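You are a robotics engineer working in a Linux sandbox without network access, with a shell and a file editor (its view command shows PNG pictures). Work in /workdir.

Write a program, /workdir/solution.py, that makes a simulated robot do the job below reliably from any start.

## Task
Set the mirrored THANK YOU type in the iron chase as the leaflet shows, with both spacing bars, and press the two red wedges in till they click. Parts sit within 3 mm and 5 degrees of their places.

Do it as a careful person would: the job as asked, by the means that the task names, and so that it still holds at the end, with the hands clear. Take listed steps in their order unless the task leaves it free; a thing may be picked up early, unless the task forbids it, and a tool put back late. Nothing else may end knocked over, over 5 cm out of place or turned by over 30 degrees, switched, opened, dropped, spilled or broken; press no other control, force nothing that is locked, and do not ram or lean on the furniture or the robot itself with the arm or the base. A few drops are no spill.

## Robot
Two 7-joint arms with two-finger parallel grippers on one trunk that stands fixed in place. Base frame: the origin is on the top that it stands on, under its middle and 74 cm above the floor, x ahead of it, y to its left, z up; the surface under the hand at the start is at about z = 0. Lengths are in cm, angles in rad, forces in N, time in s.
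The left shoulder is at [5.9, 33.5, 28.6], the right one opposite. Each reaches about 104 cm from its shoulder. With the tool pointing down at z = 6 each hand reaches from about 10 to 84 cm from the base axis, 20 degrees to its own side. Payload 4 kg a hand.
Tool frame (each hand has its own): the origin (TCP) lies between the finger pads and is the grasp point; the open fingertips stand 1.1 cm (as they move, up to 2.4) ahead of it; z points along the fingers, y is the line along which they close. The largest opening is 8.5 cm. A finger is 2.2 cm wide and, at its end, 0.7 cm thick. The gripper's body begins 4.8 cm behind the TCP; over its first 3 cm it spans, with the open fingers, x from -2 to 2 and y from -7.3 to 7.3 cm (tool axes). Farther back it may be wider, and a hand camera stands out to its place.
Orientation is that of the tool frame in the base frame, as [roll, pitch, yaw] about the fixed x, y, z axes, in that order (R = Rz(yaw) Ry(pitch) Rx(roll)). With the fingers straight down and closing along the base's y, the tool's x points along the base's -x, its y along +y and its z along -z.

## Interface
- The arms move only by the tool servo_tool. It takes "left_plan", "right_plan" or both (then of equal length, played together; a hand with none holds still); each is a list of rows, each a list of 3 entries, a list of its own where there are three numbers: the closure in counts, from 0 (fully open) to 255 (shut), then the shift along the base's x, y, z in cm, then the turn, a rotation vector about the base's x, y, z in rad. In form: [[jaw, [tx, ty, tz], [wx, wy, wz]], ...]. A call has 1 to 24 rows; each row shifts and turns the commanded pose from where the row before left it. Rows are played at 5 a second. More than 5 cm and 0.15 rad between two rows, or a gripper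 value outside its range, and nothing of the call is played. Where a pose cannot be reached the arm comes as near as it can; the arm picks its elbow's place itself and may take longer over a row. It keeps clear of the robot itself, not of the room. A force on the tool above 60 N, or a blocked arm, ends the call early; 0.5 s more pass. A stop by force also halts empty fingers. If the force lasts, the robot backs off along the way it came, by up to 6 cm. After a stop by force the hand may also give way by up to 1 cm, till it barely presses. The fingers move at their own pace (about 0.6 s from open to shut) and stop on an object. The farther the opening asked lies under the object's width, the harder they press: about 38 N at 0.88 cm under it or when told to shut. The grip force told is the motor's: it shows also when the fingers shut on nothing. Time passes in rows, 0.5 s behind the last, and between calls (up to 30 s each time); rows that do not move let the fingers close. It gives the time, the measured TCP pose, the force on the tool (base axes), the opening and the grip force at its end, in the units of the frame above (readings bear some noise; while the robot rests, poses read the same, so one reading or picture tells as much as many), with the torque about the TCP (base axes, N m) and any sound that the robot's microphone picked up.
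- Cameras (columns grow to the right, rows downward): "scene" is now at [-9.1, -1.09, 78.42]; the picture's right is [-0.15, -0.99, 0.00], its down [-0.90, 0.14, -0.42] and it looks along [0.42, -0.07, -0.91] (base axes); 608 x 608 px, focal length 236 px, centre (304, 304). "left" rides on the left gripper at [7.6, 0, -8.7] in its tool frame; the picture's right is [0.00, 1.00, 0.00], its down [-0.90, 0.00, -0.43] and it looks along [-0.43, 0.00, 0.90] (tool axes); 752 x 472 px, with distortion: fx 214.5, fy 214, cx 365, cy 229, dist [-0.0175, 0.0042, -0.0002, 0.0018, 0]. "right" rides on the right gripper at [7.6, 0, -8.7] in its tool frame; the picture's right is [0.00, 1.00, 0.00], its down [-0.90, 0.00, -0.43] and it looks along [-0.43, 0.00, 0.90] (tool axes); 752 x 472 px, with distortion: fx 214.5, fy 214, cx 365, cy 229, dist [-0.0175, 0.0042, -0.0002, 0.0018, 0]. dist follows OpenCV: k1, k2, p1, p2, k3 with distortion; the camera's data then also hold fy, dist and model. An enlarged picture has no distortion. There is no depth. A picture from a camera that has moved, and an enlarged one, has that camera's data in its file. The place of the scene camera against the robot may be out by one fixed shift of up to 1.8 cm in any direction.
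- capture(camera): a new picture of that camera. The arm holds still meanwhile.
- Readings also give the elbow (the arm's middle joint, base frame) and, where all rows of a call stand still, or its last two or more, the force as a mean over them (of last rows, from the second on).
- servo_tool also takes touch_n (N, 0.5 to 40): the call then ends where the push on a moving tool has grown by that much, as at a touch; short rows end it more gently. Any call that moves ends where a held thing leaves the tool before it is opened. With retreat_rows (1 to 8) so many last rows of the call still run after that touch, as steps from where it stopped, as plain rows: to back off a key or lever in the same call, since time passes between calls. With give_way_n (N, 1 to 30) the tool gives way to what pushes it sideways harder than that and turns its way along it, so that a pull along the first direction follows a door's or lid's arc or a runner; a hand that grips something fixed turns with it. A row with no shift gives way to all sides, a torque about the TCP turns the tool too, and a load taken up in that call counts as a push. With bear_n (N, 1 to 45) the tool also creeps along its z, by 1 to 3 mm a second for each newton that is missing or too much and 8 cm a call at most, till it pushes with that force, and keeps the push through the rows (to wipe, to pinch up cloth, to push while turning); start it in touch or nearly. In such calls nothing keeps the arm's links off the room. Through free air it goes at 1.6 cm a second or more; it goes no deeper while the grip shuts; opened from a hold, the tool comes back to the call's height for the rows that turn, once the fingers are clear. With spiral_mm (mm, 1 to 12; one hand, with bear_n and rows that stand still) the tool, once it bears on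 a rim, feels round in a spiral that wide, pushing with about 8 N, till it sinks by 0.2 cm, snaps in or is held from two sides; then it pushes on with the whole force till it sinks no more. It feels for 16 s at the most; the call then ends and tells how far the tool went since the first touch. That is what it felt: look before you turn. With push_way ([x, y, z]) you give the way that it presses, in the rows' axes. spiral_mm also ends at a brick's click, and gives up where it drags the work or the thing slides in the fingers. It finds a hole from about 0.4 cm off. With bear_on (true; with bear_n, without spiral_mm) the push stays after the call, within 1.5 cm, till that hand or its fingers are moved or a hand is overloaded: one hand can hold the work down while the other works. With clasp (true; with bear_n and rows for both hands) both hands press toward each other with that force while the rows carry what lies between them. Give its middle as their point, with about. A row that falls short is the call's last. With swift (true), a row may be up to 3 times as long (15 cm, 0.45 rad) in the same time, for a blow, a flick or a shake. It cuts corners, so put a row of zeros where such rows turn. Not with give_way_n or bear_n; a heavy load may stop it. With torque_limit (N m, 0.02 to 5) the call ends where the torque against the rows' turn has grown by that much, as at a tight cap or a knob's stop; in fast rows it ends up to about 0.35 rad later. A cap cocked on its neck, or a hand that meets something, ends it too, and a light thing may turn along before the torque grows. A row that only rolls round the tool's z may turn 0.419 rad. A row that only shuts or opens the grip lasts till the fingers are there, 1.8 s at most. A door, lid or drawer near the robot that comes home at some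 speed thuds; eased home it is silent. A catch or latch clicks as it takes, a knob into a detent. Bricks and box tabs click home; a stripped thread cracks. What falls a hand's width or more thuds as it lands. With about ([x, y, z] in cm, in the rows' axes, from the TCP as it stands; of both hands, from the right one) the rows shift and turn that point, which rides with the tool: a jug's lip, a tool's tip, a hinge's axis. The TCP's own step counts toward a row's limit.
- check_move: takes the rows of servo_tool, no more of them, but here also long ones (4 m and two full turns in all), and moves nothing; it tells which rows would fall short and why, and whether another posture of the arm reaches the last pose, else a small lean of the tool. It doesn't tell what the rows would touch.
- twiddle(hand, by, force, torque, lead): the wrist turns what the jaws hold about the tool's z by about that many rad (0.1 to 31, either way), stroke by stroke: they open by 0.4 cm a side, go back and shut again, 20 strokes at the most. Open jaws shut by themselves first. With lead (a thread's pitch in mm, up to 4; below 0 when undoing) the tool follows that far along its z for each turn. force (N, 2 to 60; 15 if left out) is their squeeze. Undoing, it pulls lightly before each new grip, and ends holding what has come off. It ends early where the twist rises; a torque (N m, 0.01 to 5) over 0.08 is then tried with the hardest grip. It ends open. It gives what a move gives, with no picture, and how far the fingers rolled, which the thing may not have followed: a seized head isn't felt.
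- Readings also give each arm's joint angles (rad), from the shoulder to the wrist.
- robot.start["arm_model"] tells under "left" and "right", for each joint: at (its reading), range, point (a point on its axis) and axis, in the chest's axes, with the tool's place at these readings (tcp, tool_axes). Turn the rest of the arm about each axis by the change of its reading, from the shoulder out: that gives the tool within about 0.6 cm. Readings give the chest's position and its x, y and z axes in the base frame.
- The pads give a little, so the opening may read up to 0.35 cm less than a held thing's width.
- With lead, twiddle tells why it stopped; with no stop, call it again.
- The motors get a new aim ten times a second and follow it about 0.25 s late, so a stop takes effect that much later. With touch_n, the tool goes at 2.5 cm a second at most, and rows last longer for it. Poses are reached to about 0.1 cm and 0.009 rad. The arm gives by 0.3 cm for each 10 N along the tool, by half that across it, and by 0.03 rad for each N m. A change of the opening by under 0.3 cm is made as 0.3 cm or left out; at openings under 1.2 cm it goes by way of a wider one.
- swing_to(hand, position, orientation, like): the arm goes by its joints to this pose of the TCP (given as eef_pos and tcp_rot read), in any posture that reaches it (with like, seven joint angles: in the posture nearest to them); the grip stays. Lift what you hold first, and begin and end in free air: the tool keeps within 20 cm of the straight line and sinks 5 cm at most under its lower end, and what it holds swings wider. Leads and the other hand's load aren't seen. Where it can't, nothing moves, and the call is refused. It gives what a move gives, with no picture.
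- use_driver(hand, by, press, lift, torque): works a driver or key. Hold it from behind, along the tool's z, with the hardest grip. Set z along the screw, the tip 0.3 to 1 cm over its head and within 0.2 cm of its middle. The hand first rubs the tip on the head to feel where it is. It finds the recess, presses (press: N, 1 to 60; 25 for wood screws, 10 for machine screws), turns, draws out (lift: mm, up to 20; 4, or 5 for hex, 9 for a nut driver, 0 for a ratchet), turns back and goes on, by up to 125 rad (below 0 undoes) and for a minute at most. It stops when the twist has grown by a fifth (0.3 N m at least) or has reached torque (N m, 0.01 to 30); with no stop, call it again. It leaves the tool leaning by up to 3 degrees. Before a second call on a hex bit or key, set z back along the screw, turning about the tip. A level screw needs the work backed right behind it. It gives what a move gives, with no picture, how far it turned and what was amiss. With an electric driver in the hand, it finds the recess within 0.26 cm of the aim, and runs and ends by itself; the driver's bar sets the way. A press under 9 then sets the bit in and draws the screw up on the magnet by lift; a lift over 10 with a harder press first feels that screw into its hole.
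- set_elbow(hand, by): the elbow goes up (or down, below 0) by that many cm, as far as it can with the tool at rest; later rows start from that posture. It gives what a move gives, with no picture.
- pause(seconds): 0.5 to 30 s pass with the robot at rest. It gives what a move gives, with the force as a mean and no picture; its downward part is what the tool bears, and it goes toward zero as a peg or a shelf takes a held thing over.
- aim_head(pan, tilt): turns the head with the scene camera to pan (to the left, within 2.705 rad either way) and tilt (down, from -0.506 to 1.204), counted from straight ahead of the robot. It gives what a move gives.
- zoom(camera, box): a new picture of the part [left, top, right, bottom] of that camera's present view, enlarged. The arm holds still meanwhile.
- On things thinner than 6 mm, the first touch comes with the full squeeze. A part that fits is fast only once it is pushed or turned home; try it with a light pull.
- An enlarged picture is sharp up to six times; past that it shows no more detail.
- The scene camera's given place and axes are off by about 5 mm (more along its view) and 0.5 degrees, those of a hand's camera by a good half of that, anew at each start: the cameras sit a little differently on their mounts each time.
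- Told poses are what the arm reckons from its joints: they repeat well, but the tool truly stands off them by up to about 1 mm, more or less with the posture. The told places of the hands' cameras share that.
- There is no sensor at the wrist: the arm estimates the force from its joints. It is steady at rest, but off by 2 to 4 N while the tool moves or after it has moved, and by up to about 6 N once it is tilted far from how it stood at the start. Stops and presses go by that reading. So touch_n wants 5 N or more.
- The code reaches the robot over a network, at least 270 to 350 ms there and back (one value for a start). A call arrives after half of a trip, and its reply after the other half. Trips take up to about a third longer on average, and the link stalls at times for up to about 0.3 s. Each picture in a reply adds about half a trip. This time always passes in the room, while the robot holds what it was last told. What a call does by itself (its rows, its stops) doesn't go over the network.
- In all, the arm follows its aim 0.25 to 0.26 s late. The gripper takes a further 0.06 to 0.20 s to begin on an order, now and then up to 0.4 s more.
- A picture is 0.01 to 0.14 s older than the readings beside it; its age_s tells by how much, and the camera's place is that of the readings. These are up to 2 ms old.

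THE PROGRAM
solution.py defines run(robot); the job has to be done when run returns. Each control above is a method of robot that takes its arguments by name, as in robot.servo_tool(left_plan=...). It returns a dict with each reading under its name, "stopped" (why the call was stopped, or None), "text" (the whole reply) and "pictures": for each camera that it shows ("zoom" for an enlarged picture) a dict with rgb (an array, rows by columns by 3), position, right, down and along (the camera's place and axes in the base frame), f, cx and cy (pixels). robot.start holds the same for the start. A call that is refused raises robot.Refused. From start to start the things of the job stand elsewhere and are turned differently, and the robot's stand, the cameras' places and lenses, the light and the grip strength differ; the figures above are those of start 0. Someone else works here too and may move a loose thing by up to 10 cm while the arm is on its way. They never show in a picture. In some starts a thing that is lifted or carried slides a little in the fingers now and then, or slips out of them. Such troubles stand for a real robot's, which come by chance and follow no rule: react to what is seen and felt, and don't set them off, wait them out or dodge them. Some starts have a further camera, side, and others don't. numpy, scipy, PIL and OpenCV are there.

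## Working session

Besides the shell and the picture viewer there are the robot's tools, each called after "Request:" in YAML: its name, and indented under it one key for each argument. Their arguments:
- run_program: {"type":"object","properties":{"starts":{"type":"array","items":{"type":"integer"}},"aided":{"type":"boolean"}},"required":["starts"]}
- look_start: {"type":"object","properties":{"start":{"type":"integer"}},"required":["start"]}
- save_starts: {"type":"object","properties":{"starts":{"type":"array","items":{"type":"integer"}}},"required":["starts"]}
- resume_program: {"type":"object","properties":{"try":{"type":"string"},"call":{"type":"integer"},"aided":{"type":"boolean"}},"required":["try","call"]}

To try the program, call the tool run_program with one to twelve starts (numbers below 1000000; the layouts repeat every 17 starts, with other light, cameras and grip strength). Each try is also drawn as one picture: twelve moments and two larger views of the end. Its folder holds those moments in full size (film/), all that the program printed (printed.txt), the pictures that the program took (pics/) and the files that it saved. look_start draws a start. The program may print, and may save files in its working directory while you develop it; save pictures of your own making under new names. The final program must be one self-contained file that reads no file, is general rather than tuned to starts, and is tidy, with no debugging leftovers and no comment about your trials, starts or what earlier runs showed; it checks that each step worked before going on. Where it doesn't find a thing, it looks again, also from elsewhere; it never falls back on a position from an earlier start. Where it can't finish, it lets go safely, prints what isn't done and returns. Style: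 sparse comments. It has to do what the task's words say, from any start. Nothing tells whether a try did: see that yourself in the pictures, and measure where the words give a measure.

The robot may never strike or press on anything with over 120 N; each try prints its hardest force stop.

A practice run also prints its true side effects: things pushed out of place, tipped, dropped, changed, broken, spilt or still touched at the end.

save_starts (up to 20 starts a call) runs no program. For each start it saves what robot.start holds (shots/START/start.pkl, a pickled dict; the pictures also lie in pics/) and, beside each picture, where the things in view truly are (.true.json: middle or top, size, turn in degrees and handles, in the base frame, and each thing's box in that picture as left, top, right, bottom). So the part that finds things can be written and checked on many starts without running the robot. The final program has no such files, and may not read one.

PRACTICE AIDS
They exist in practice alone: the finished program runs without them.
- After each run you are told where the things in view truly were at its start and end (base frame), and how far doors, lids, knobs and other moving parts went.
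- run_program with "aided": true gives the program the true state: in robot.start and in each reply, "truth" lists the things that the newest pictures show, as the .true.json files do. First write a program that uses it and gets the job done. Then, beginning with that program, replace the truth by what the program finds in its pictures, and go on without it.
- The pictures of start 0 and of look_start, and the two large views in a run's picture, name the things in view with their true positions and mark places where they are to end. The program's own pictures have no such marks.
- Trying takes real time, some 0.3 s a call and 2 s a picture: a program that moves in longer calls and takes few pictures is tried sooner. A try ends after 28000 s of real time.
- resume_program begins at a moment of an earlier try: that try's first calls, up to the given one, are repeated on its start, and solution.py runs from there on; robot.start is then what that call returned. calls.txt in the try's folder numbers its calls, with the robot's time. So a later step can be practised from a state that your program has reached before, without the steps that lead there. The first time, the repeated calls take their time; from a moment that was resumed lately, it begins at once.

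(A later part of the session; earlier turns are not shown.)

```bash
cd /workdir && cat src/f_bench.py src/d_table.py dev/dbg.py
```

```text
# ---------------------------------------------------------------- looking round and getting about

ROWS = (("K", "N", "A", "H", "T"), ("heart", "U", "O", "Y", "star"))
CARRY_Z, HIGH_Z = 4.0, 33.0
FOUND, SURE = 0.68, 0.8


class Part:
    def __init__(self, shape, frame, quality):
        self.shape, self.pose, self.quality = shape, frame, quality
        self.failed = []


class Slot:
    """A part's place in the chase, with the lowest level that the fingertips may have there."""

    def __init__(self, shape, x, y, tips, last=False):
        self.shape, self.pose, self.tips, self.last = shape, pose((x, y, FLOOR)), tips, last
        self.done, self.failed = False, []


def within(shape, frame, place):
    return bool(np.all(np.abs(carry(inverse(frame), place))[:2] < shape.size[:2] / 2 + 0.4))


def laid_flat(frame, z=0.0):
    return pose([*frame[:2, 3], z], yaw=heading(frame))


def lay_out():
    slots, y = [], HEAD_Y
    for row, tips in zip(ROWS, (RIM + 0.15, FLOOR + BAR.height + 0.15)):
        x = -INNER_X
        for name in row:
            width = BLOCKS[name].size[0]
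            slots.append(Slot(BLOCKS[name], x + width / 2, y - BLOCK_DEPTH / 2, tips, name == row[-1]))
            x += width
        slots.append(Slot(BAR, 0, y - BLOCK_DEPTH - BAR.size[1] / 2, RIM + 0.13))
        y -= BLOCK_DEPTH + BAR.size[1]
    return slots + [Slot(WEDGE, x * np.mean(NOTCH_X), (y + NOTCH_Y) / 2, FLOOR + BAR.height + 0.1) for x in (-1, 1)]


class Bench:
    """What is known of the table, and the arms' ways across it."""

    def __init__(self, robot):
        self.link = Link(robot)
        self.left, self.right = self.arms = [Arm(self.link, side) for side in ("left", "right")]
        self.table, self.slots = Table(), lay_out()
        self.chase, self.astray, self.loose, self.parked = None, False, [], None

    def contents(self, but=None):
        return [(s.shape, self.chase @ s.pose) for s in self.slots if s.done and s is not but]

    def heights(self, but=None):
        things = [(p.shape, p.pose) for p in self.loose if p is not but]
        if self.chase is not None:
            things += [(CHASE, self.chase)] + self.contents()
        return self.table.heights([carry(frame, shape.corners) for shape, frame in things])

    def lacking(self, least):
        wanted = [s.shape for s in self.slots if not s.done]
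        return [shape for shape in set(wanted)
                if sum(p.shape is shape and p.quality >= least for p in self.loose) < wanted.count(shape)]

    def account_for(self, shape, frame, eye):
        """A known thing no longer counts as an unknown obstacle."""
        corners = carry(frame, shape.hull(0.8))
        self.table.mark_free(footprint(np.r_[corners, on_level(corners, eye, 0)]))

    def note(self, sighting):
        frame = laid_flat(sighting.pose)
        rivals = [p for p in self.loose
                  if within(p.shape, p.pose, frame[:3, 3]) or within(sighting.shape, frame, p.pose[:3, 3])]
        if all(p.quality < sighting.support for p in rivals):
            self.loose = [p for p in self.loose if p not in rivals] + [Part(sighting.shape, frame, sighting.support)]
            self.account_for(sighting.shape, frame, sighting.picture.eye)
            log("  found", sighting.shape.name, ps(frame), round(sighting.support, 2))  #DBG

    def explained(self, place):
        things = [(p.shape, p.pose) for p in self.loose if p.quality >= SURE]
        if self.chase is not None:
            things.append((CHASE, self.chase))
        return any(within(shape, frame, place) for shape, frame in things)

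    def look_round(self, arm, least=0.47, near=None):
        """Map what a hand camera shows and make out the things in it that are not yet known."""
        view = self.table.add(arm.look_at())
        if self.chase is None:
            self.look_for_chase(arm, view)
        spots = [s for s in view.spots(self.table.free, least) if near is None or np.linalg.norm(s - near) < 16]
        while (spots := [s for s in spots if not self.explained(s)]) and (near is not None or self.lacking(SURE)):
            group = [s for s in spots if np.linalg.norm(s - spots[0]) < 0.4 * view.eye[2]]
            picture = arm.look_at(np.concatenate([s + box((-3.5, 3.5), (-3.5, 3.5), (0, 2)) for s in group]))
            for spot in (s for s in group if not self.explained(s)):
                sighting = identify(picture, spot, slack=self.slack(arm))
                if sighting and sighting.shape is BAR and not picture.holds(carry(sighting.pose, BAR.hull(3.0))):
                    if sighting.support >= 0.25 and BAR in self.lacking(SURE):
                        whole = arm.look_at(spot + box((-13, 13), (-13, 13), (0,)))
                        sighting = identify(whole, sighting.pose[:3, 3] * [1, 1, 0], slack=self.slack(arm))
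                if sighting and sighting.support >= FOUND:
                    self.note(sighting)
            spots = [s for s in spots if not any(s is g for g in group)]

    def look_for_chase(self, arm, view):
        for place in view.frames(self.table.free):
            sighting = find_chase(arm.look_at(place + box((-11, 11), (-11, 11), (0, 2))), place)
            log("  chase", sighting and (ps(sighting.pose), sighting.support))  #DBG
            if sighting and sighting.support >= FOUND + 0.05:
                self.chase = laid_flat(sighting.pose)
                self.account_for(CHASE, self.chase, view.eye)
                return

    @staticmethod
    def slack(arm):
        return ON_TABLE if arm.calibrated else ROUGH

    def outermost(self, radius, margin):
        """The bearing farthest to the left at which the left hand keeps clear of the table's edge."""
        return math.asin(np.clip((self.table.wall - margin - self.left.shoulder[1]) / radius, -0.7, 0.96))

    def viewpoints(self):
        for radius, z, tilt, lag in ((40, 33, 0, 0), (49, 31, 0.3, 0.3), (31, 30, -0.25, 0.15)):
            first = self.outermost(radius, 16) - lag
            for arm, bearings in ((self.left, np.arange(first, -1.45, -0.55)), (self.right, (0.4 - lag, 1.0 - lag))):
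                for bearing in bearings:
                    yield arm, arm.eased(tool_pose(arm.polar(radius, bearing, z), bearing, tilt))

    def survey(self, enough):
        for count, (arm, view) in enumerate(self.viewpoints()):
            if enough(count):
                return
            with contextlib.suppress(Trouble):
                self.travel(arm, view, OPEN)
                log(" view", arm.side, view[:3, 3])  #DBG
                self.look_round(arm, 0.47 if count < 6 else 0.3)
                if count in (0, 2):
                    self.table.add_overview(self.link.overview())
                if count == 0 and arm is self.left:
                    arm.tuck_elbow()

    def first_look(self):
        self.table.add_overview(Picture(self.link.robot.start["pictures"]["scene"]))
        for arm in self.arms:
            self.look_round(arm)
        self.survey(lambda count: count >= 2 and self.chase is not None
                    and not self.lacking(SURE if count < 6 else FOUND))

    def park(self, arm):
        if self.parked is not arm:
            bearing = min(0.9, self.outermost(41, 16)) if arm is self.left else -0.6
            self.go(arm, arm.eased(tool_pose(arm.polar(41, bearing, 42), bearing)))
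            if arm is self.right:
                arm.unflip()
            self.parked = arm

    def travel(self, arm, goal, opening=None):
        self.park(self.right if arm is self.left else self.left)
        if opening is not None:
            arm.opening = opening
        self.go(arm, goal)

    def go(self, arm, goal):
        """Take the clearest of a few ways to a pose, keeping a load low."""
        points = hand_points(max(arm.opening, arm.width))
        if arm.load:
            points = np.r_[points, carry(inverse(arm.load.grip), arm.load.shape.corners)]
        heights = self.heights()

        def at_least(tool, z):
            rise = max(0.0, z - carry(tool, points)[:, 2].min())
            return arm.eased(raised(tool, rise)) if rise > 0 and z > CARRY_Z else raised(tool, rise)

        def hub(tool):
            place = np.array([np.clip(tool[0, 3], 20, 36), *tool[1:3, 3]])
            bearing, spin = arm.bearing(place), np.clip(arm.coordinates(tool)[5], -2.5, 2.5)
            radius = min(np.linalg.norm((place - arm.shoulder)[:2]), 68)
            return arm.eased(tool_pose(arm.polar(radius, bearing, place[2]), bearing + spin))

        ways = []
        for level, penalty in zip((CARRY_Z, 9.0, HIGH_Z - 2), (0, 2, 12) if arm.load else (1, 0, 3)):
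            out, back = [at_least(arm.aim, min(level, 9.0))], [at_least(goal, min(level, 9.0)), goal]
            if level > 9:
                out, back = out + [at_least(arm.aim, level)], [at_least(goal, level)] + back
            for middle in ([], [hub(back[0])], [hub(out[-1])], [hub(out[-1]), hub(back[0])]):
                poses = np.array(arm.route(out + middle + back))
                swept = np.einsum("nij,pj->npi", poses[:, :3, :3], points) + poses[:, None, :3, 3]
                stretch = max(np.linalg.norm(arm.wrist(p)) for p in poses) - FARTHEST - 0.5
                cost = intrusion(heights, swept).sum() + 0.1 * len(poses) + penalty + 50 * (stretch > 0)
                ways.append((cost, poses))
        ways.sort(key=lambda way: way[0])
        for cost, poses in ways[:6]:
            if cost < ways[0][0] + 15 and arm.clear_of_robot(poses):
                swept = np.einsum("nij,pj->npi", poses[:, :3, :3], points) + poses[:, None, :3, 3]  #DBG
                each = intrusion(heights, swept[:, :, None]); worst = np.unravel_index(each.argmax(), each.shape)  #DBG
                if each.max() > 0.5: log("   worst", round(each.max(), 1), "row", worst[0], "of", len(poses), points[worst[1]], "at", swept[worst])  #DBG
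                log("   go", arm.side, goal[:3, 3], "cost", round(cost - 0.1 * len(poses), 1), "top", poses[:, 2, 3].max().round(1), level=1 if cost - 0.1 * len(poses) > 3 else 2)  #DBG
                return arm.sweep(poses)
        raise Trouble("there is no clear way")

    def vantages(self, arm, target, z):
        """For each of several headings, a pose from which the camera looks down on a place."""
        heights, points, found = self.heights(), hand_points(OPEN), []
        for spin in (0.0, 0.8, -0.8, 1.6, -1.6, 2.4, -2.4):
            yaw = arm.bearing(target) + spin
            ahead = np.array([math.cos(yaw), math.sin(yaw), 0])
            for rise, back in itertools.product((0, 4, 8, 12), (4, 0, 8)):
                view = tool_pose(target * [1, 1, 0] - back * ahead + UP * (z + rise), yaw)
                if arm.can_reach(view) and intrusion(heights, carry(view, points)) < 1:
                    found.append((spin, view))
                    break
        return found

    def sight_chase(self, arm, reach=0.6):
        """Measure the chase from where the hand is now."""
        others = self.contents()
        if arm.load:
            others.append((arm.load.shape, arm.pose @ inverse(arm.load.grip)))
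        shape = CHASE.among(self.chase, others)
        picture = arm.look_at(carry(self.chase, CHASE.hull(reach)))
        sighting = locate(picture, shape, self.chase, reach, 0.05, self.slack(arm), 0.25)
        stayed = np.abs(carry(inverse(self.chase) @ sighting.pose, CHASE.corners) - CHASE.corners)[:, :2].max() < 0.3
        log("  chase", ps(sighting.pose), round(sighting.support, 2), level=2 if sighting.support > .6 and gap(sighting.pose, self.chase) < .1 else 1)  #DBG
        self.astray = sighting.support < (0.45 if stayed or not arm.calibrated else FOUND)
        if self.astray:
            raise Trouble("the chase is not where it was")
        if arm.calibrated:
            self.chase = between(self.chase, sighting.pose, np.clip(2 * sighting.support - 1, 0.2, 0.7) if stayed else 1)
        return sighting

    def find_chase_again(self, arm):
        """Look for the chase from above, near where it stood."""
        place = self.chase[:3, 3]
        for _, view in self.vantages(arm, place, 18.0)[:3]:
            self.travel(arm, view, OPEN)
            picture = arm.look_at(place + box((-20, 20), (-20, 20), (0,)))
            sighting = find_chase(picture, place, CHASE.among(self.chase, self.contents()), 11.0)
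            log("  chase again", sighting and (ps(sighting.pose), sighting.support))  #DBG
            if sighting and sighting.support >= FOUND:
                self.chase, self.astray = laid_flat(sighting.pose), False
                return

    def calibrate(self, arm):
        """See the chase from three sides to find how the hand camera sits."""
        views = sorted(self.vantages(arm, self.chase[:3, 3], 10.0), key=lambda v: v[0])
        if len(views) < 2:
            raise Trouble("the chase is out of reach")
        sightings = []
        for index in np.unique(np.linspace(0, len(views) - 1, 3).round().astype(int)):
            self.travel(arm, views[index][1], OPEN)
            sightings.append(self.sight_chase(arm, 1.2))
        for _ in range(2):
            arm.mount, self.chase = fit_mount(sightings, arm.mount)
            for s in sightings:
                s.picture.camera = s.picture.told @ offset(arm.mount)
            again = [fine_fit(s.picture, s.shape, self.chase, ON_TABLE) for s in sightings]
            sightings = [new if new.edges else old for old, new in zip(sightings, again)]
        arm.calibrated = True
        log(" mount", arm.side, arm.mount * 1000, ps(self.chase), [(ps(s.pose), round(s.support, 2)) for s in sightings])  #DBG


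# ---------------------------------------------------------------- the table

CELL = 0.5
CORNER = np.array([-15.0, -80.0])
POSTS = np.array([[6, 33, 7.0], [6, -33, 7.0], [0, 0, 4.6]])  # the arms' bases and the head's pole: x, y, berth
CELLS = lifted(np.stack(np.meshgrid(np.arange(200), np.arange(400), indexing="ij"), -1) * CELL + CORNER, 0)


def disc(radius):
    steps = np.arange(-int(radius / CELL), int(radius / CELL) + 1) * CELL
    return (np.hypot(*np.meshgrid(steps, steps)) <= radius).astype(np.uint8)


def grown(mask, radius):
    return cv2.dilate(mask.astype(np.uint8), disc(radius)) > 0


def shrunk(mask, radius):
    return ~grown(~mask, radius)


def spread(values, kernel):
    return cv2.filter2D(values.astype(np.float32), -1, kernel.astype(np.float32) / kernel.sum())


def ring_kernel(inner, outer):
    hole = disc(inner)
    return disc(outer) - np.pad(hole, (len(disc(outer)) - len(hole)) // 2)


def peaks(response, least, apart):
    tops = (response >= cv2.dilate(response, disc(apart))) & (response > least)
    found = []
    for point in CELLS[tops][np.argsort(-response[tops])]:
        if all(np.linalg.norm(point - other) > apart for other in found):
            found.append(point)
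    return found


def footprint(points):
    mask = np.zeros(CELLS.shape[:2], np.uint8)
    index = np.int32(np.rint((points[:, :2] - CORNER) / CELL))
    return cv2.fillConvexPoly(mask, cv2.convexHull(index[:, ::-1].copy()), 1) > 0


def on_level(point, eye, z):
    """Where the sight line through a point meets a level."""
    return eye + (point - eye) * (z - eye[2]) / (point[..., 2:] - eye[2])


def joined(mask, seeds):
    """The patches of a mask that reach the seeds, or its largest patch."""
    count, labels = cv2.connectedComponents(shrunk(mask, 0.5).astype(np.uint8), connectivity=4)
    votes = np.bincount(labels[seeds] if seeds.any() else labels.ravel(), minlength=count)
    votes[0] = 0
    return mask & grown((votes >= (20 if seeds.any() else max(votes.max(), 1)))[labels], 0.75)


class TableView:
    """A picture laid out on the table's plane and sorted into green top, glare and the rest."""

    def __init__(self, picture, known):
        pixels = picture.project(CELLS)
        colour = picture.sample(pixels, cv2.GaussianBlur(picture.rgb, (0, 0), 0.8))
        self.eye, self.seen = picture.eye, picture.shows(pixels)
        self.light = np.log(colour[..., 1] + 12)
        green = np.log(colour + 12) @ [-0.7, 1, -0.3]
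        self.glare = self.seen & (colour.min(-1) > 205) & (colour[..., 1] > 248)
        sample = green[known & self.seen & ~self.glare]
        level = np.clip(np.median(sample) - 0.075, -0.05, 0.07) if len(sample) > 200 else 0.06
        self.plain = self.seen & (green > level) & (colour[..., 0] < 246)

    def on_top(self, points, z):
        steep = [p for p in points if np.linalg.norm(p[:2] - self.eye[:2]) < 1.4 * self.eye[2]]
        return [on_level(p, self.eye, z) * [1, 1, 0] for p in steep]

    def spots(self, free, least):
        """Places where something small stands on the table."""
        around = ring_kernel(3.0, 5.0)
        taken = self.seen & ~self.plain & ~self.glare
        response = spread(taken, disc(1.25)) - spread(taken, around)
        response *= (spread(free, around) > 0.25) & shrunk(self.seen, 2.0)
        return self.on_top(peaks(response, least, 2.6), 1.1)

    def frames(self, free):
        """Places with a light patch inside a dark ring."""
        dark = cv2.erode(self.light.astype(np.float32), disc(0.75))
        response = spread(dark, disc(4.5)) - spread(dark, ring_kernel(6.5, 8.0))
        response *= (spread(free, ring_kernel(11.0, 14.0)) > 0.4) & (spread(self.seen, disc(8.5)) > 0.9)
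        return self.on_top(peaks(response, 0.2, 6.0)[:3], 1.5)


class Table:
    def __init__(self):
        self.top = np.zeros(CELLS.shape[:2], bool)
        self.free, self.ground = self.top, None

    @property
    def wall(self):
        """The y of the table's left edge, where a wall may rise."""
        return CELLS[shrunk(self.free, 1.0)][:, 1].max() + 1.0

    def add_overview(self, picture):
        view = TableView(picture, self.top)
        self.top = self.top | joined(view.plain | grown(shrunk(view.glare, 5.0), 5.0), self.top)
        self.mark_free(shrunk(self.top, 2.5))

    def add(self, picture):
        view = TableView(picture, self.free)
        self.mark_free(joined(view.plain | (view.glare & shrunk(self.top, 0.5)), self.free))
        return view

    def mark_free(self, mask):
        self.free, self.ground = self.free | mask, None

    def mark_taken(self, mask):
        self.free, self.ground = self.free & ~mask, None

    def heights(self, things):
        """How high the hand has to stay over each cell. Wide unknown things count as tall."""
        if self.ground is None:
            taken = grown(shrunk(~self.free & (CELLS[..., 0] > 0), 0.75), 1.0)
            wide = grown(shrunk(taken, 4.5), 6.0) & grown(taken, 1.5)
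            depth = cv2.distanceTransform(wide.astype(np.uint8), cv2.DIST_L2, 3) * CELL
            self.ground = np.maximum(7.5 * taken, wide * np.minimum(6 + 4 * depth, 29))
            self.ground[CELLS[..., 1] > self.wall - 1.5] = 99
        heights = self.ground.copy()
        for corners in things:
            cells = grown(footprint(corners), 0.5)
            heights[cells] = np.maximum(heights[cells], corners[:, 2].max() + 0.3)
        return heights


def intrusion(heights, points):
    """How deep points reach into the things on the table and the robot's own posts."""
    index = np.clip(np.rint((points[..., :2] - CORNER) / CELL).astype(int), 0, np.array(heights.shape) - 1)
    crowding = (POSTS[:, 2] - np.linalg.norm(points[..., None, :2] - POSTS[:, :2], axis=-1)).max(-1)
    crowding = np.maximum(crowding * (points[..., 2] < 42), 0).max(-1)
    return np.clip(heights[index[..., 0], index[..., 1]] - points[..., 2], 0, 10).sum(-1) + 8 * crowding ** 2 + 3 * crowding


LEVEL = 2
CLOCK = [None]
BENCH = []
np.set_printoptions(precision=2, suppress=True, linewidth=220)
_LOG = []
def log(*a, level=1):
    line = " ".join([("%6.1f" % CLOCK[0].reading["time"] if CLOCK[0] else "") + (" " if level == 1 else "~")] + [str(x) for x in a])
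    if level <= LEVEL:
        if CLOCK[0] is None:
            print(line)
        else:
            with open("log.txt", "a") as f:
                f.write("%4d" % CLOCK[0].count + line + "\n")
            if str(a[0]).startswith(("END",)): print(line[:150])
def ps(T): return f"[{T[0,3]:.2f} {T[1,3]:.2f} {T[2,3]:.2f} yaw {math.degrees(heading(T)):.1f} tilt {math.degrees(math.acos(min(1,T[2,2]))):.1f}]"
_init, _call, _zoom, _over = Link.__init__, Link.call, Link.zoom, Link.overview
def _new(self, robot):
    _init(self, robot); CLOCK[0] = self; self.count = 0
def _c(self, control, **k):
    self.count += 1
    r = _call(self, control, **k)
    t = self.reading["text"]
    for l in t.splitlines():
        if l.startswith("heard"): log("  HEARD", l[:200])
    if BENCH and BENCH[0].table.free.any() and self.reading["left_elbow"][1] + 8 > BENCH[0].table.wall: log("  ELBOW", self.reading["left_elbow"], "wall", BENCH[0].table.wall)
    return r
def _z(self, *a):
    self.count += 1
    return _zoom(self, *a)
def _o(self):
    self.count += 1
    return _over(self)
Link.__init__, Link.call, Link.zoom, Link.overview = _new, _c, _z, _o
_clear = Arm.clear_of_robot
def _cl(self, poses):
    self.link.count += 1
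    return _clear(self, poses)
Arm.clear_of_robot = _cl
def save_map(b, name="map.png"):
    cv2.imwrite(name, cv2.resize(cv2.applyColorMap(np.uint8(np.clip(b.heights() * 8, 0, 255)), cv2.COLORMAP_JET)[::-1, ::-1], None, fx=2, fy=2))
import pickle
_look, _locate, _identify = Arm.look_at, locate, identify
def _lk(self, points=None):
    p = _look(self, points); p.tag = dict(call=self.link.count, tool=self.pose, width=self.width, side=self.side)
    return p
Arm.look_at = _lk
def _dump(kind, picture, s, **more):
    if CLOCK[0] is not None and hasattr(picture, "tag"):
        with open("fits.pkl", "ab") as f:
            pickle.dump(dict(picture.tag, kind=kind, camera=picture.camera, told=picture.told, name=s and s.shape.name, pose=s and s.pose, support=s and s.support,
                             among=s and [(o.name, into) for o, into in s.shape.neighbours], **more), f)
def locate(picture, shape, guess, *a, **k):
    s = _locate(picture, shape, guess, *a, **k); _dump("locate", picture, s, guess=guess, args=a, kw=k)
    return s
def identify(picture, place, *a, **k):
    s = _identify(picture, place, *a, **k); _dump("identify", picture, s, guess=place, args=a, kw=k)
    return s

_bi = Bench.__init__
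def _nb(self, robot):
    _bi(self, robot); BENCH.append(self)
Bench.__init__ = _nb
```

```bash
cd /workdir && cat src/b_shapes.py src/c_vision.py; cat dev/b.sh dev/ed.py dev/tr.sh dev/lg.sh
```

```text
# ---------------------------------------------------------------- the things

# Each kind of edge has a tone (a mix of log colours) that rises toward its inside.
WARM, GLYPH, IRON, CREASE = range(4)
TONES = np.float32([[1, -0.5, -0.5], [-1.4, 0.5, 0.5], [0, -1, 0], [0.34, 0.33, 0.33]])
EDGE_FLOOR = np.float32([0.015, 0.025, 0.03, 0.02])
EDGE_WEIGHT = np.float32([1.0, 1.0, 1.0, 0.4])
MOUNT_SLACK = np.array([0.1, 0.1, 0.1, 0.002, 0.002, 0.002])
ON_TABLE = np.array([1, 1, 1e-3, 1e-4, 1e-4, 0.2])
ROUGH = np.array([1, 1, 0.5, 0.015, 0.015, 0.2])

FLOOR, RIM = 0.8, 1.8
INNER_X, HEAD_Y, TONGUE_Y, NOTCH_Y = 6.53, 6.29, -5.48, -6.28
NOTCH_X = (1.97, 5.03)
BLOCK_DEPTH, SHOULDER, TYPE_HIGH = 3.4, 2.0, 2.25


class Prism:
    """Upright walls over closed outlines that have their material on the left; a taper thins the foot along y."""

    def __init__(self, outlines, low, high, kind, spacing, walls=True, trim=0.06, taper=0.0):
        self.outlines = [np.array(o, float) for o in outlines]
        self.low, self.high, self.kind, self.walls, self.taper = low, high, kind, walls, taper
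        points, ways = [], []
        for outline in self.outlines:
            for a, b in zip(outline, np.roll(outline, -1, 0)):
                length = np.linalg.norm(b - a)
                count = max(1, round((length - 2 * trim) / spacing))
                along = trim + (np.arange(count) + 0.5) / count * (length - 2 * trim)
                points += [a + (b - a) * s / length for s in along]
                ways += [(b - a) / length] * count
        self.points, self.ways = np.array(points), np.array(ways)
        self.cover = np.zeros((360, 360), np.uint8)
        cv2.fillPoly(self.cover, [np.int32(o * 20 + 180.5) for o in self.outlines], 1)
        self.cover = cv2.erode(self.cover, np.ones((3, 3), np.uint8))

    def hides(self, points, eye):
        share = (self.high - points[:, 2:]) / (eye[2] - points[:, 2:])
        index = np.clip((points[:, :2] + share * (eye - points)[:, :2]) * 20 + 180.5, 0, 359).astype(int)
        return (share[:, 0] > 1e-6) & (self.cover[index[:, 1], index[:, 0]] > 0)

    def edges(self, eye):
        sight = eye[:2] - self.points
        facing = (sight[:, 0] * self.ways[:, 1] - sight[:, 1] * self.ways[:, 0]) / (eye[2] - self.high)
        points = lifted(self.points, self.high)
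        points[facing > 0, 2] = self.low
        if self.taper:
            foot = facing > np.abs(self.ways[:, 0]) * self.taper / self.low
            points[foot] = lifted(self.points[foot] * [1, 1 - self.taper / self.points[:, 1].max()], 0)
        ways, kinds = lifted(self.ways, 0), np.full(len(points), self.kind)
        crease = (facing * (self.high - self.low) > 0.25) & self.walls
        return (np.r_[points, lifted(self.points[crease], self.high)], np.r_[ways, ways[crease]],
                np.r_[kinds, np.full(crease.sum(), CREASE)])


class Shape:
    def __init__(self, name, size, prisms, symmetry=1, least_seen=0.6):
        self.name, self.size, self.prisms = name, np.array(size), prisms
        self.symmetry, self.least_seen = symmetry, least_seen
        self.height, self.neighbours = size[2], []
        self.radius = math.hypot(size[0], size[1]) / 2
        self.corners = box((-size[0] / 2, size[0] / 2), (-size[1] / 2, size[1] / 2), (0, size[2]))

    def edges(self, eye):
        points, ways, kinds = (np.concatenate(part) for part in zip(*(p.edges(eye) for p in self.prisms)))
        keep = ~np.any([p.hides(points, eye) for p in self.prisms], 0)
        for other, into in self.neighbours:
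            keep &= ~other.covers(carry(into, points), carry(into, eye))
        return points[keep], ways[keep], kinds[keep]

    def covers(self, points, eye):
        """Which points lie against this shape or behind it."""
        if self.prisms[0].kind == IRON:
            return self.prisms[0].hides(points, eye)
        body = self.size * [0.5, 0.5, 0] + [0.12, 0.12, self.prisms[0].high + 0.05]
        limits = (np.array([body * [-1, -1, 0] - UP, body])[:, None] - points) / (eye - points + 1e-9)
        behind = np.maximum(limits.min(0).max(1), 0) < limits.max(0).min(1)
        return behind | self.prisms[-1].hides(points, eye)

    def among(self, frame, others):
        """This shape at a pose where other (shape, pose) pairs hide some of its edges."""
        nested = copy.copy(self)
        nested.neighbours = [(other, inverse(place) @ frame) for other, place in others]
        return nested

    def hull(self, margin=0.0):
        return self.corners + margin * np.sign(self.corners) * [1, 1, 0]


def chase_shape():
    near, far = NOTCH_X
    side = [(INNER_X, HEAD_Y), (INNER_X, TONGUE_Y), (far, TONGUE_Y), (far, NOTCH_Y), (near, NOTCH_Y), (near, TONGUE_Y)]
    opening = side + [(-x, y) for x, y in side[::-1]]
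    iron = Prism([rectangle(16.0, 15.4), opening], FLOOR, RIM, IRON, 0.25, trim=0.15)
    return Shape("chase", (16.8, 16.2, RIM), [iron], least_seen=0.25)


def mirrored(half):
    return half + [(-x, y) for x, y in half[::-1] if x]


def spun(half):
    return half + [(-x, -y) for x, y in half]


def bowl(x, y, radius):
    return [(x - radius * (1 - math.sin(a)), y + radius * (1 - math.cos(a))) for a in np.linspace(0, math.pi / 2, 5)]


def ring(x, y, radius):
    lower = bowl(x, -y, radius)
    return mirrored(lower + [(u, -v) for u, v in lower[::-1]])


def block_shape(name, width, *outlines, symmetry=1):
    body = Prism([rectangle(width, BLOCK_DEPTH)], 0, SHOULDER, WARM, 0.16)
    face = Prism(outlines, SHOULDER, TYPE_HIGH, GLYPH, 0.14, walls=False)
    return Shape(name, (width, BLOCK_DEPTH, TYPE_HIGH), [body, face], symmetry)


CHASE = chase_shape()
BLOCKS = {shape.name: shape for shape in (
    block_shape("T", 2.36, mirrored([(0.3, -1.5), (0.3, 0.9), (1.01, 0.9), (1.01, 1.5)])),
    block_shape("H", 2.61, mirrored([(0.53, -0.3), (0.53, -1.5), (1.13, -1.5), (1.13, 1.5), (0.53, 1.5), (0.53, 0.3)]),
                symmetry=2),
    block_shape("A", 2.81, mirrored([(0.48, -0.96), (0.63, -1.5), (1.24, -1.5), (0.41, 1.5)]),
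                [(0, 0.73), (0.33, -0.45), (-0.33, -0.45)]),
    block_shape("N", 2.69, spun([(0.57, 0.38), (0.57, -1.5), (1.17, -1.5), (1.17, 1.5), (0.55, 1.5)]), symmetry=2),
    block_shape("K", 2.46, [(1.07, -1.5), (1.07, 1.5), (0.47, 1.5), (0.47, 0.27), (-0.44, 1.5), (-1.1, 1.5),
                            (-0.3, 0.28), (-1.1, -1.5), (-0.47, -1.5), (0.11, -0.3), (0.47, -0.79), (0.47, -1.5)]),
    block_shape("star", 2.5, [(r * math.sin(a), r * math.cos(a) - 0.1) for r, a in
                              zip(itertools.cycle((1.13, 0.48)), -np.arange(10) * math.pi / 5)]),
    block_shape("Y", 2.76, mirrored([(0.3, -1.5), (0.3, -0.2), (1.25, 1.5), (0.59, 1.5), (0, 0.5)])),
    block_shape("O", 2.63, ring(1.15, 1.5, 0.84), ring(0.55, 0.9, 0.24)[::-1], symmetry=2),
    block_shape("U", 2.44, mirrored(bowl(1.05, -1.5, 0.84) + [(1.05, 1.5), (0.45, 1.5)] + bowl(0.45, -0.9, 0.24)[::-1])),
    block_shape("heart", 2.6, mirrored([(0, -1.12), (0.2, -0.81), (0.94, 0), (1.08, 0.42), (0.94, 0.85),
                                         (0.57, 1.05), (0.22, 0.95), (0, 0.69)])),
)}
BAR = Shape("bar", (12.93, 1.6, 1.3), [Prism([rectangle(12.93, 1.6)], 0, 1.3, WARM, 0.2)], 2)
WEDGE = Shape("wedge", (3.0, 2.4, 2.2), [Prism([rectangle(3.0, 2.4)], 0.9, 2.2, WARM, 0.12, taper=0.2)], 2)

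# ---------------------------------------------------------------- pictures

class Picture:
    def __init__(self, data):
        self.rgb = data["rgb"].astype(np.float32)
        axes = Rotation.from_matrix(np.stack([data[k] for k in ("right", "down", "along")], 1))
        self.camera = self.told = pose(data["position"], axes.as_matrix())
        self.focal = data["f"]
        self.centre = np.array([data["cx"], data["cy"]]) - 0.5
        self.size = np.array(self.rgb.shape[1::-1])
        self.hidden = np.zeros(self.rgb.shape[:2], np.uint8)

    @property
    def eye(self):
        return self.camera[:3, 3]

    def project(self, points, camera=None):
        local = carry(inverse(self.camera if camera is None else camera), points)
        return local[..., :2] / np.maximum(local[..., 2:], 1e-3) * self.focal + self.centre

    def scale(self, point):
        return self.focal / np.linalg.norm(point - self.eye)

    def sample(self, pixels, image=None):
        pixels = np.clip(pixels, -9, 9999).astype(np.float32)
        return cv2.remap(self.rgb if image is None else image, pixels, None, cv2.INTER_LINEAR,
                         borderMode=cv2.BORDER_REPLICATE)

    def hide(self, solids):
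        for corners in solids:
            pixels = np.clip(self.project(corners), -3e4, 3e4).astype(np.int32)
            cv2.fillConvexPoly(self.hidden, cv2.convexHull(pixels), 1)
        self.hidden = cv2.dilate(self.hidden, np.ones((5, 5), np.uint8))

    def shows(self, pixels, border=4):
        inside = np.all((pixels >= border) & (pixels < self.size - border), -1)
        index = np.clip(pixels, 0, self.size - 1).astype(int)
        return inside & (self.hidden[index[..., 1], index[..., 0]] == 0)

    def holds(self, points):
        pixels = self.project(points)
        return bool(np.all((pixels >= 0) & (pixels < self.size)))

    def plan_view(self, plane, half, cell):
        """Resample the square round a plane's origin as seen from straight above it."""
        steps = np.arange(-half, half + 1) * cell
        pixels = self.project(carry(plane, lifted(np.stack(np.meshgrid(steps, steps), -1), 0)))
        blur = 0.4 * cell * self.scale(plane[:3, 3])
        source = cv2.GaussianBlur(self.rgb, (0, 0), blur) if blur > 0.6 else self.rgb
        return self.sample(pixels, source), pixels


def tones(rgb):
    return np.log(rgb + 12) @ TONES.T


def coarse_match(picture, shapes, guess, reach, swing, cell=0.1):
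    """Slide and turn each shape's outline over the picture. Gives (score, shape, pose), best first."""
    level = shapes[0].height
    plane = guess @ pose((0, 0, level))
    slide = int(math.ceil(reach / cell))
    half = slide + int((max(s.radius for s in shapes) + 2.5) / cell)
    view, pixels = picture.plan_view(plane, half, cell)
    seen = picture.shows(pixels)
    tone = cv2.GaussianBlur(tones(view), (0, 0), 0.8)
    slope = np.stack([cv2.Sobel(tone, -1, 1, 0), cv2.Sobel(tone, -1, 0, 1)], -1) / 8
    slope /= np.linalg.norm(slope, axis=-1, keepdims=True) + EDGE_FLOOR[:, None]
    angles = np.arange(24) * math.tau / 24
    fit = np.einsum("yxkd,db->kbyx", slope, np.float32([np.cos(angles), np.sin(angles)]))
    fit[CREASE] = np.abs(fit[CREASE])
    fit = np.where(seen, np.maximum(fit, 0) ** 2, np.float32(0.2)).astype(np.float32)
    windows = sliding_window_view(fit, (2 * slide + 1,) * 2, (2, 3))
    eye = carry(inverse(guess), picture.eye)
    found = []
    for shape in shapes:
        span = min(swing, math.pi / shape.symmetry)
        count = 2 * int(math.ceil(span * shape.radius / (1.6 * cell))) + 1
        best = (-1.0, shape, guess)
        for yaw in np.linspace(-span, span, count):
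            frame = pose(yaw=yaw)
            points, tangents, kinds = shape.edges(carry(inverse(frame), eye))
            if len(points) < 8:
                continue
            keep = np.linspace(0, len(points) - 1, min(len(points), 110)).astype(int)
            ends = carry(frame, [points[keep], points[keep] + 0.01 * tangents[keep]])
            flat = eye[:2] + (ends[..., :2] - eye[:2]) * (eye[2] - level) / (eye[2] - ends[..., 2:])
            way = flat[1] - flat[0]
            bins = np.rint(np.arctan2(way[:, 0], -way[:, 1]) * 24 / math.tau).astype(int) % 24
            at = np.clip(np.rint(flat[0] / cell).astype(int) + half - slide, 0, 2 * (half - slide))
            score = np.tensordot(EDGE_WEIGHT[kinds[keep]], windows[kinds[keep], bins, at[:, 1], at[:, 0]], 1)
            score /= EDGE_WEIGHT[kinds[keep]].sum()
            row, column = np.unravel_index(score.argmax(), score.shape)
            if score[row, column] > best[0]:
                place = ((column - slide) * cell, (row - slide) * cell, 0)
                best = (float(score[row, column]), shape, guess @ pose(place, yaw=yaw))
        found.append(best)
    return sorted(found, key=lambda item: -item[0])


def trace_edges(picture, shape, frame, reach):
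    """Look for each model edge point along its normal in the picture."""
    points, tangents, kinds = shape.edges(carry(inverse(frame), picture.eye))
    pixels = picture.project(carry(frame, points))
    keep = picture.shows(pixels)
    if keep.sum() < 8:
        return None
    points, tangents, kinds, pixels = points[keep], tangents[keep], kinds[keep], pixels[keep]
    way = picture.project(carry(frame, points + 0.01 * tangents)) - pixels
    way /= np.linalg.norm(way, axis=1, keepdims=True) + 1e-9
    inward = way[:, ::-1] * [1, -1]
    steps = np.arange(-int(2 * reach) - 6, int(2 * reach) + 7) / 2
    lines = pixels[:, None] + steps[:, None] * inward[:, None]
    spread = np.clip(0.03 * picture.scale(frame[:3, 3]), 0.5, 2.5)
    profile = np.mean([picture.sample(lines + k * spread * way[:, None]) for k in (-1, -0.5, 0, 0.5, 1)], 0)
    strength = np.linalg.norm(gaussian_filter1d(profile, 1.6, 1, order=1), axis=2)
    strength /= np.sqrt(profile.mean((1, 2))[:, None] + 10)
    rise = gaussian_filter1d(tones(profile), 3.0, 1, order=1)[np.arange(len(kinds)), :, kinds]
    gate = np.where(kinds[:, None] == CREASE, 1, np.clip(rise / 0.008, 0, 1))
    peak = (strength >= np.roll(strength, 1, 1)) & (strength > np.roll(strength, -1, 1))
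    merit = np.sqrt(strength) * gate * peak * np.exp(-0.5 * (steps / reach) ** 2) * (np.abs(steps) <= reach)
    best, rows = np.clip(merit.argmax(1), 1, len(steps) - 2), np.arange(len(kinds))
    before, top, after = (strength[rows, best + k] for k in (-1, 0, 1))
    shift = steps[best] + 0.25 * (before - after) / np.minimum(before - 2 * top + after, -1e-6)
    hit = (merit[rows, best] > 0) & (top * gate[rows, best] > 0.07)
    return dict(points=points[hit], pixels=(pixels + shift[:, None] * inward)[hit], normals=inward[hit],
                kinds=kinds[hit], tried=kinds)


def edge_errors(picture, frame, edges, camera=None):
    return np.sum((picture.project(carry(frame, edges["points"]), camera) - edges["pixels"]) * edges["normals"], 1)


class Sighting:
    def __init__(self, shape, frame, support, picture, edges):
        self.shape, self.pose, self.support, self.picture, self.edges = shape, frame, support, picture, edges


def fine_fit(picture, shape, guess, slack, start=None, first=0.16):
    """Fit a pose to the picture's edges; slack is how far it may stray from the guess, in six axes."""
    scale = picture.scale(guess[:3, 3])
    change = np.zeros(6)
    if start is not None:
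        lead = inverse(guess) @ start
        change = np.r_[lead[:3, 3], rotvec(lead[:3, :3])]
    for reach in (first, 0.6 * first, 0.06, 0.04):
        reach = max(reach * scale, 1.6)
        edges = trace_edges(picture, shape, guess @ offset(change), reach)
        if edges is None or len(edges["points"]) < 8:
            return Sighting(shape, guess, 0.0, picture, None)
        for _ in range(4):
            errors = edge_errors(picture, guess @ offset(change), edges)
            slopes = np.stack([edge_errors(picture, guess @ offset(change + 1e-4 * e), edges) - errors
                               for e in np.eye(6)], 1) / 1e-4
            weights = EDGE_WEIGHT[edges["kinds"]] / (1 + (errors / (0.3 * reach)) ** 2) / max(1, 0.3 * reach) ** 2
            stiffness = 1 / np.square(slack)
            change -= np.linalg.solve(slopes.T * weights @ slopes + np.diag(stiffness),
                                      slopes.T @ (weights * errors) + stiffness * change)
    frame = guess @ offset(change)
    close = np.abs(edge_errors(picture, frame, edges)) < max(0.9, 0.022 * scale)
    support = EDGE_WEIGHT[edges["kinds"][close]].sum() / EDGE_WEIGHT[edges["tried"]].sum()
    total = len(shape.edges(carry(inverse(frame), picture.eye))[0])
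    support *= min(1.0, len(edges["tried"]) / (shape.least_seen * total))
    return Sighting(shape, frame, float(support), picture, edges)


def fit_mount(sightings, mount):
    """Find how a hand camera sits on its mount from several sightings of one thing at rest."""
    first = sightings[0].pose
    rest = pose([*first[:2, 3], 0], yaw=heading(first))

    def errors(x):
        frame = rest @ offset([x[6], x[7], x[8], 0, 0, x[9]])
        parts = [edge_errors(s.picture, frame, s.edges, s.picture.told @ offset(x[:6])) for s in sightings]
        soft = np.concatenate(parts)
        soft = np.sign(soft) * np.sqrt(np.log1p(soft ** 2) + 0.01 * np.abs(soft))
        return np.r_[soft, x[:6] / MOUNT_SLACK, x[8] / 0.005]

    x = least_squares(errors, np.r_[mount, np.zeros(4)], x_scale=np.r_[MOUNT_SLACK, 0.1, 0.1, 0.1, 0.01]).x
    return x[:6], rest @ offset([x[6], x[7], x[8], 0, 0, x[9]])


def locate(picture, shape, guess, reach, swing=0.12, slack=ON_TABLE, first=0.16):
    """Find a shape within some reach of where it is expected, trying other heights and leans if need be."""
    cell = 0.1 if shape.radius < 4 else 0.15
    leads = [sign * slack[k] * np.eye(6)[k] for k in (2, 3, 4) if slack[k] > 0.1 for sign in (-1, 1)]
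    best = fine_fit(picture, shape, guess, slack, None, 0.1)
    for lead in [np.zeros(6)] + leads:
        if best.support >= 0.85:
            break
        start = coarse_match(picture, [shape], guess @ offset(lead), reach, swing, cell)[0][2]
        fit = fine_fit(picture, shape, guess, slack, start, first)
        if fit.support > best.support + 0.06:
            best = fit
    return best


def redness(sighting):
    shape = sighting.shape
    top = lifted(rectangle(*shape.size[:2]) * np.linspace(0.2, 0.8, 4)[:, None, None], shape.height)
    colour = np.log(sighting.picture.sample(sighting.picture.project(carry(sighting.pose, top))) + 12)
    return float(np.median(colour @ [1, -1.5, 0.5]))


def has_its_colour(sighting):
    low, high = {BAR: (0.08, 0.55), WEDGE: (0.12, 9)}.get(sighting.shape, (-9, 0.5))
    return low < redness(sighting) < high


def identify(picture, place, reach=1.5, slack=ON_TABLE):
    """The part that stands near a place, as far as the picture tells."""
    guess = pose(place)
    options = (coarse_match(picture, list(BLOCKS.values()), guess, reach, math.pi)[:3]
               + coarse_match(picture, [WEDGE], guess, reach, math.pi)
               + coarse_match(picture, [BAR], guess, 6.5, math.pi, 0.2))
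    fits = [fine_fit(picture, shape, frame, slack, first=0.25 if shape is BAR else 0.16)
            for score, shape, frame in options if score > 0.3]
    log("    id", place[:2], [(o[1].name, round(o[0], 2)) for o in options], [(s.shape.name, round(s.support, 2), round(redness(s), 2)) for s in fits], level=2)  #DBG
    return max(filter(has_its_colour, fits), key=lambda s: s.support, default=None)


def find_chase(picture, place, shape=CHASE, reach=3.0):
    score, _, frame = coarse_match(picture, [shape], pose(place), reach, math.pi, 0.25)[0]
    log("    chase?", place[:2], score, level=2)  #DBG
    if score < 0.3:
        return None
    return max((locate(picture, shape, frame @ pose(yaw=k * math.pi / 2), 0.8, 0.03, ROUGH, 0.3) for k in range(4)),
               key=lambda s: s.support)
#!/bin/bash
cd /workdir; cat src/*.py dev/dbg.py > solution.py; python3 -c "
import ast;ast.parse(open('/workdir/solution.py').read())"
def sub(f, old, new, n=1):
    f='/workdir/src/'+f
    s=open(f).read()
    assert s.count(old)>=1, (f, old)
    assert n!=1 or s.count(old)==1, (f, old, s.count(old))
    open(f,'w').write(s.replace(old,new))
def between(f, a, b, new):
    f='/workdir/src/'+f
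    s=open(f).read()
    assert s.count(a)==1,(a,s.count(a))
    i=s.index(a); j=s.index(b,i) if b else len(s)
    open(f,'w').write(s[:i]+new+s[j:])
#!/bin/bash
# troubles only
for r in "$@"; do echo "== $r"; grep -v -E "^ *[0-9]+ +[0-9.]+~" $r/log.txt | grep -E "TROUBLE|check:|worst|  go |ELBOW|HEARD|pressed|miss|gone|leg|stop:|via|again|END" | grep -v "changed by as much" | sed 's/would fall short//' | cut -c1-175; done
#!/bin/bash
# lg.sh rundir : main log lines
grep -v -E "^ *[0-9]+ +[0-9.]+~" $1/log.txt | grep -v -E "found|  view|  chase None" | cut -c1-${2:-170}
```

```bash
cd /workdir && ls runs | tail -8; ls runs/017_start7; sed -n '470,482p' runs/017_start7/calls.txt | cut -c1-400; grep -E "^ *4(7|8)[0-9] " runs/017_start7/log.txt | cut -c1-200; dev/tr.sh runs/017_start7 runs/017_start5
```

```text
014_start5
015_start5
015_start8
016_start1
017_start10
017_start11
017_start5
017_start7
calls.txt
film
film.png
fits.pkl
log.txt
map.png
pics
printed.txt
solution.py
470 731.5 s servo_tool
471 733.6 s servo_tool
472 734.0 s check_move
473 736.2 s servo_tool
474 737.8 s servo_tool
475 738.8 s servo_tool
476 742.4 s servo_tool
477 744.5 s servo_tool
478 746.3 s servo_tool
479 747.7 s servo_tool
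480 748.0 s zoom
481 748.6 s check_move
482 751.0 s servo_tool
 471 733.6~    miss [ 0.01 -0.05  0.35] [-0.21  0.55  0.83  2.19 -0.64  0.96  0.07]
 472 733.6~    go left [28.16 48.63  9.1 ] cost 0.0 top 11.5
 473 736.2~    miss [0.51 0.36 0.26] [ 0.06  0.42  0.88  2.39 -0.62  0.56 -0.1 ]
 474 737.8~    miss [-0.42 -0.43 -0.5 ] [-0.02  0.48  0.79  2.42 -0.76  0.49  0.03]
 476 742.4    HEARD heard: snap
 477 744.5     stop: stopped in row 7 (left hand): the force on the tool passed its limit at 66 N (the readings are from after the  [-0.9, -0.8, 7.3]
 477 744.5    pressed -0.02 [-0.9, -0.8, 7.3]
 478 746.3~    miss [ 0.5  0.1 -0.6] [ 0.06  0.42  0.88  2.39 -0.64  0.56 -0.08]
 480 747.7    SET wedge [0.01 -0.06 0.01 yaw -0.1 tilt 0.0] 0.88
 481 747.7~    go left [30.3  49.12 10.  ] cost 0.0 top 10.1
 482 751.0~    miss [ 0.18  0.27 -0.35] [-0.04  0.38  0.7   2.32 -0.45  0.57  0.36]
 483 752.6~    elbow -7.7 by -1.6 [24.91, 30.8, 66.09] [ 0.16  0.46  0.99  2.33 -0.65  0.65  0.58]
 484 754.1~    miss [ 0.03  0.51 -0.76] [ 0.12  0.45  0.94  2.32 -0.61  0.64  0.69]
 485 754.1~   chase [33.62 51.36 0.00 yaw -98.8 tilt 0.0] 0.99
 485 754.1    SET K [-0.01 0.03 0.00 yaw 0.4 tilt 0.0] 0.97
 485 754.1    SET N [0.00 0.03 0.00 yaw 0.2 tilt 0.0] 0.95
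 485 754.1    SET A [0.01 0.03 -0.00 yaw 0.0 tilt 0.0] 0.96
 485 754.1    SET H [0.03 0.03 0.00 yaw -0.0 tilt 0.0] 1.0
 485 754.1    SET T [0.04 0.02 -0.00 yaw 0.1 tilt 0.0] 0.97
 485 754.1    SET bar [-0.03 0.00 -0.00 yaw 0.1 tilt 0.0] 1.0
 485 754.1    SET heart [-0.02 0.01 0.00 yaw 0.2 tilt 0.0] 0.8
 485 754.1    SET U [0.00 -0.01 -0.00 yaw 0.1 tilt 0.0] 0.87
 485 754.1    SET O [0.01 -0.01 -0.00 yaw -0.0 tilt 0.0] 0.94
 485 754.1    SET Y [0.04 -0.01 -0.00 yaw 0.0 tilt 0.0] 0.88
 485 754.1    SET star [0.06 -0.01 0.00 yaw 0.0 tilt 0.0] 0.99
 485 754.1    SET bar [-0.06 0.02 -0.00 yaw -0.0 tilt 0.0] 0.98
 485 754.1    SET wedge [-0.00 -0.05 0.00 yaw 0.1 tilt 0.0] 1.0
 485 754.1    SET wedge [0.01 -0.06 0.00 yaw -0.1 tilt 0.0] 0.87
 486 754.1~    go left [31.5  65.13 42.  ] cost 0.0 top 42.0
 487 758.9~    miss [-0.18 -0.62 -0.57] [-0.12  0.36  1.22  1.26 -0.34  1.74  0.35]
 487 758.9  END []
== runs/017_start7
  34  52.0  PLAN K ('left', 1, 0.15) cost 18.2 [54.56 84.50 0.00 yaw 16.8 tilt 0.0] via [37.00 72.00 0.00 yaw -90.0 tilt 0.0]
  35  52.0     worst 2.2 row 22 of 23 [ 9.5 -3.  -7.5] at [49.35 91.36 16.62]
  35  52.0     go left [54.61 84.31  7.79] cost 5.2 top 33.0
  44  69.2     worst 5.8 row 0 of 26 [ 9.5 -3.  -7.5] at [49.55 91.54 13.07]
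  44  69.2     go left [36.81 72.    7.29] cost 13.4 top 12.3
 300 464.5  PLAN Y ('right', 0, 0.15) cost 4.6 [22.36 34.32 0.00 yaw -44.2 tilt 0.0] via [35.00 30.00 0.00 yaw 180.0 tilt 0.0]
 331 524.4     stop: stopped in row 5 (left hand): the held thing left the tool; the commanded pose is now the measured one [-0.9, -0.2, -2.3]
 331 524.4  TROUBLE stopped in row 5 (left hand): the held thing left the tool; the commanded pose is now the measured one
 447 696.8    HEARD heard: snap
 448 699.2    pressed -0.03 [0.0, -3.3, 6.5]
 476 742.4    HEARD heard: snap
 477 744.5     stop: stopped in row 7 (left hand): the force on the tool passed its limit at 66 N (the readings are from after the  [-0.9, -0.8, 7.3]
 477 744.5    pressed -0.02 [-0.9, -0.8, 7.3]
 487 758.9  END []
== runs/017_start5
  59  84.6  PLAN K ('right', 0, 0.0) cost 13.4 [13.89 13.81 0.00 yaw 68.8 tilt 0.0] via [17.00 -2.00 0.00 yaw 0.0 tilt 0.0]
 164 267.4     go right [ 39.82 -56.16  42.  ] cost 3.0 top 42.0
 166 275.6     miss [0.38 1.65 0.7 ] [0.56 0.24 0.71 1.38 0.02 1.55 0.24]
 170 283.9    gone None
 170 283.9  TROUBLE the A is not where it was
 243 396.9    leg [-0.22 -0.4   0.92] at [-0.09 -0.42  1.4 ] [1.0, 2.7, 0.2]
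 243 396.9  TROUBLE caught
 252 408.9    leg [-0.3  -0.4   0.92] at [-0.03 -0.4   1.49] [0.7, 3.3, 1.4]
 252 408.9  TROUBLE caught
 261 421.2    leg [-0.38 -0.4   0.92] at [-0.   -0.45  1.5 ] [-0.6, 1.6, 0.5]
 261 421.2  TROUBLE caught
 262 423.0  TROUBLE the T does not go in
 264 425.7     miss [ 0.93  2.64 -0.66] [ 1.36  0.5   0.16  2.13 -0.06  0.65  0.38]
 268 432.2     miss [0.5  2.48 0.31] [ 1.38  0.48  0.18  2.13 -0.07  0.67  0.39]
 270 435.1     miss [-0.23  1.56 -0.07] [ 1.14  0.23  0.46  1.99 -0.03  1.01  0.31]
 352 559.5     worst 2.2 row 0 of 12 [  2.4    4.16 -31.  ] at [ 12.19 -30.64  41.52]
 510 810.4    HEARD heard: snap
 510 810.4    pressed -0.02 [-1.7, 3.5, 3.0]
 536 849.6    HEARD heard: snap
 536 849.6    pressed -0.02 [-1.4, 2.4, 4.9]
 544 860.8     miss [ 0.45 -1.07 -1.  ] [ 1.47  0.3   1.    1.72 -0.26  1.27  0.3 ]
 545 863.4  END []
```

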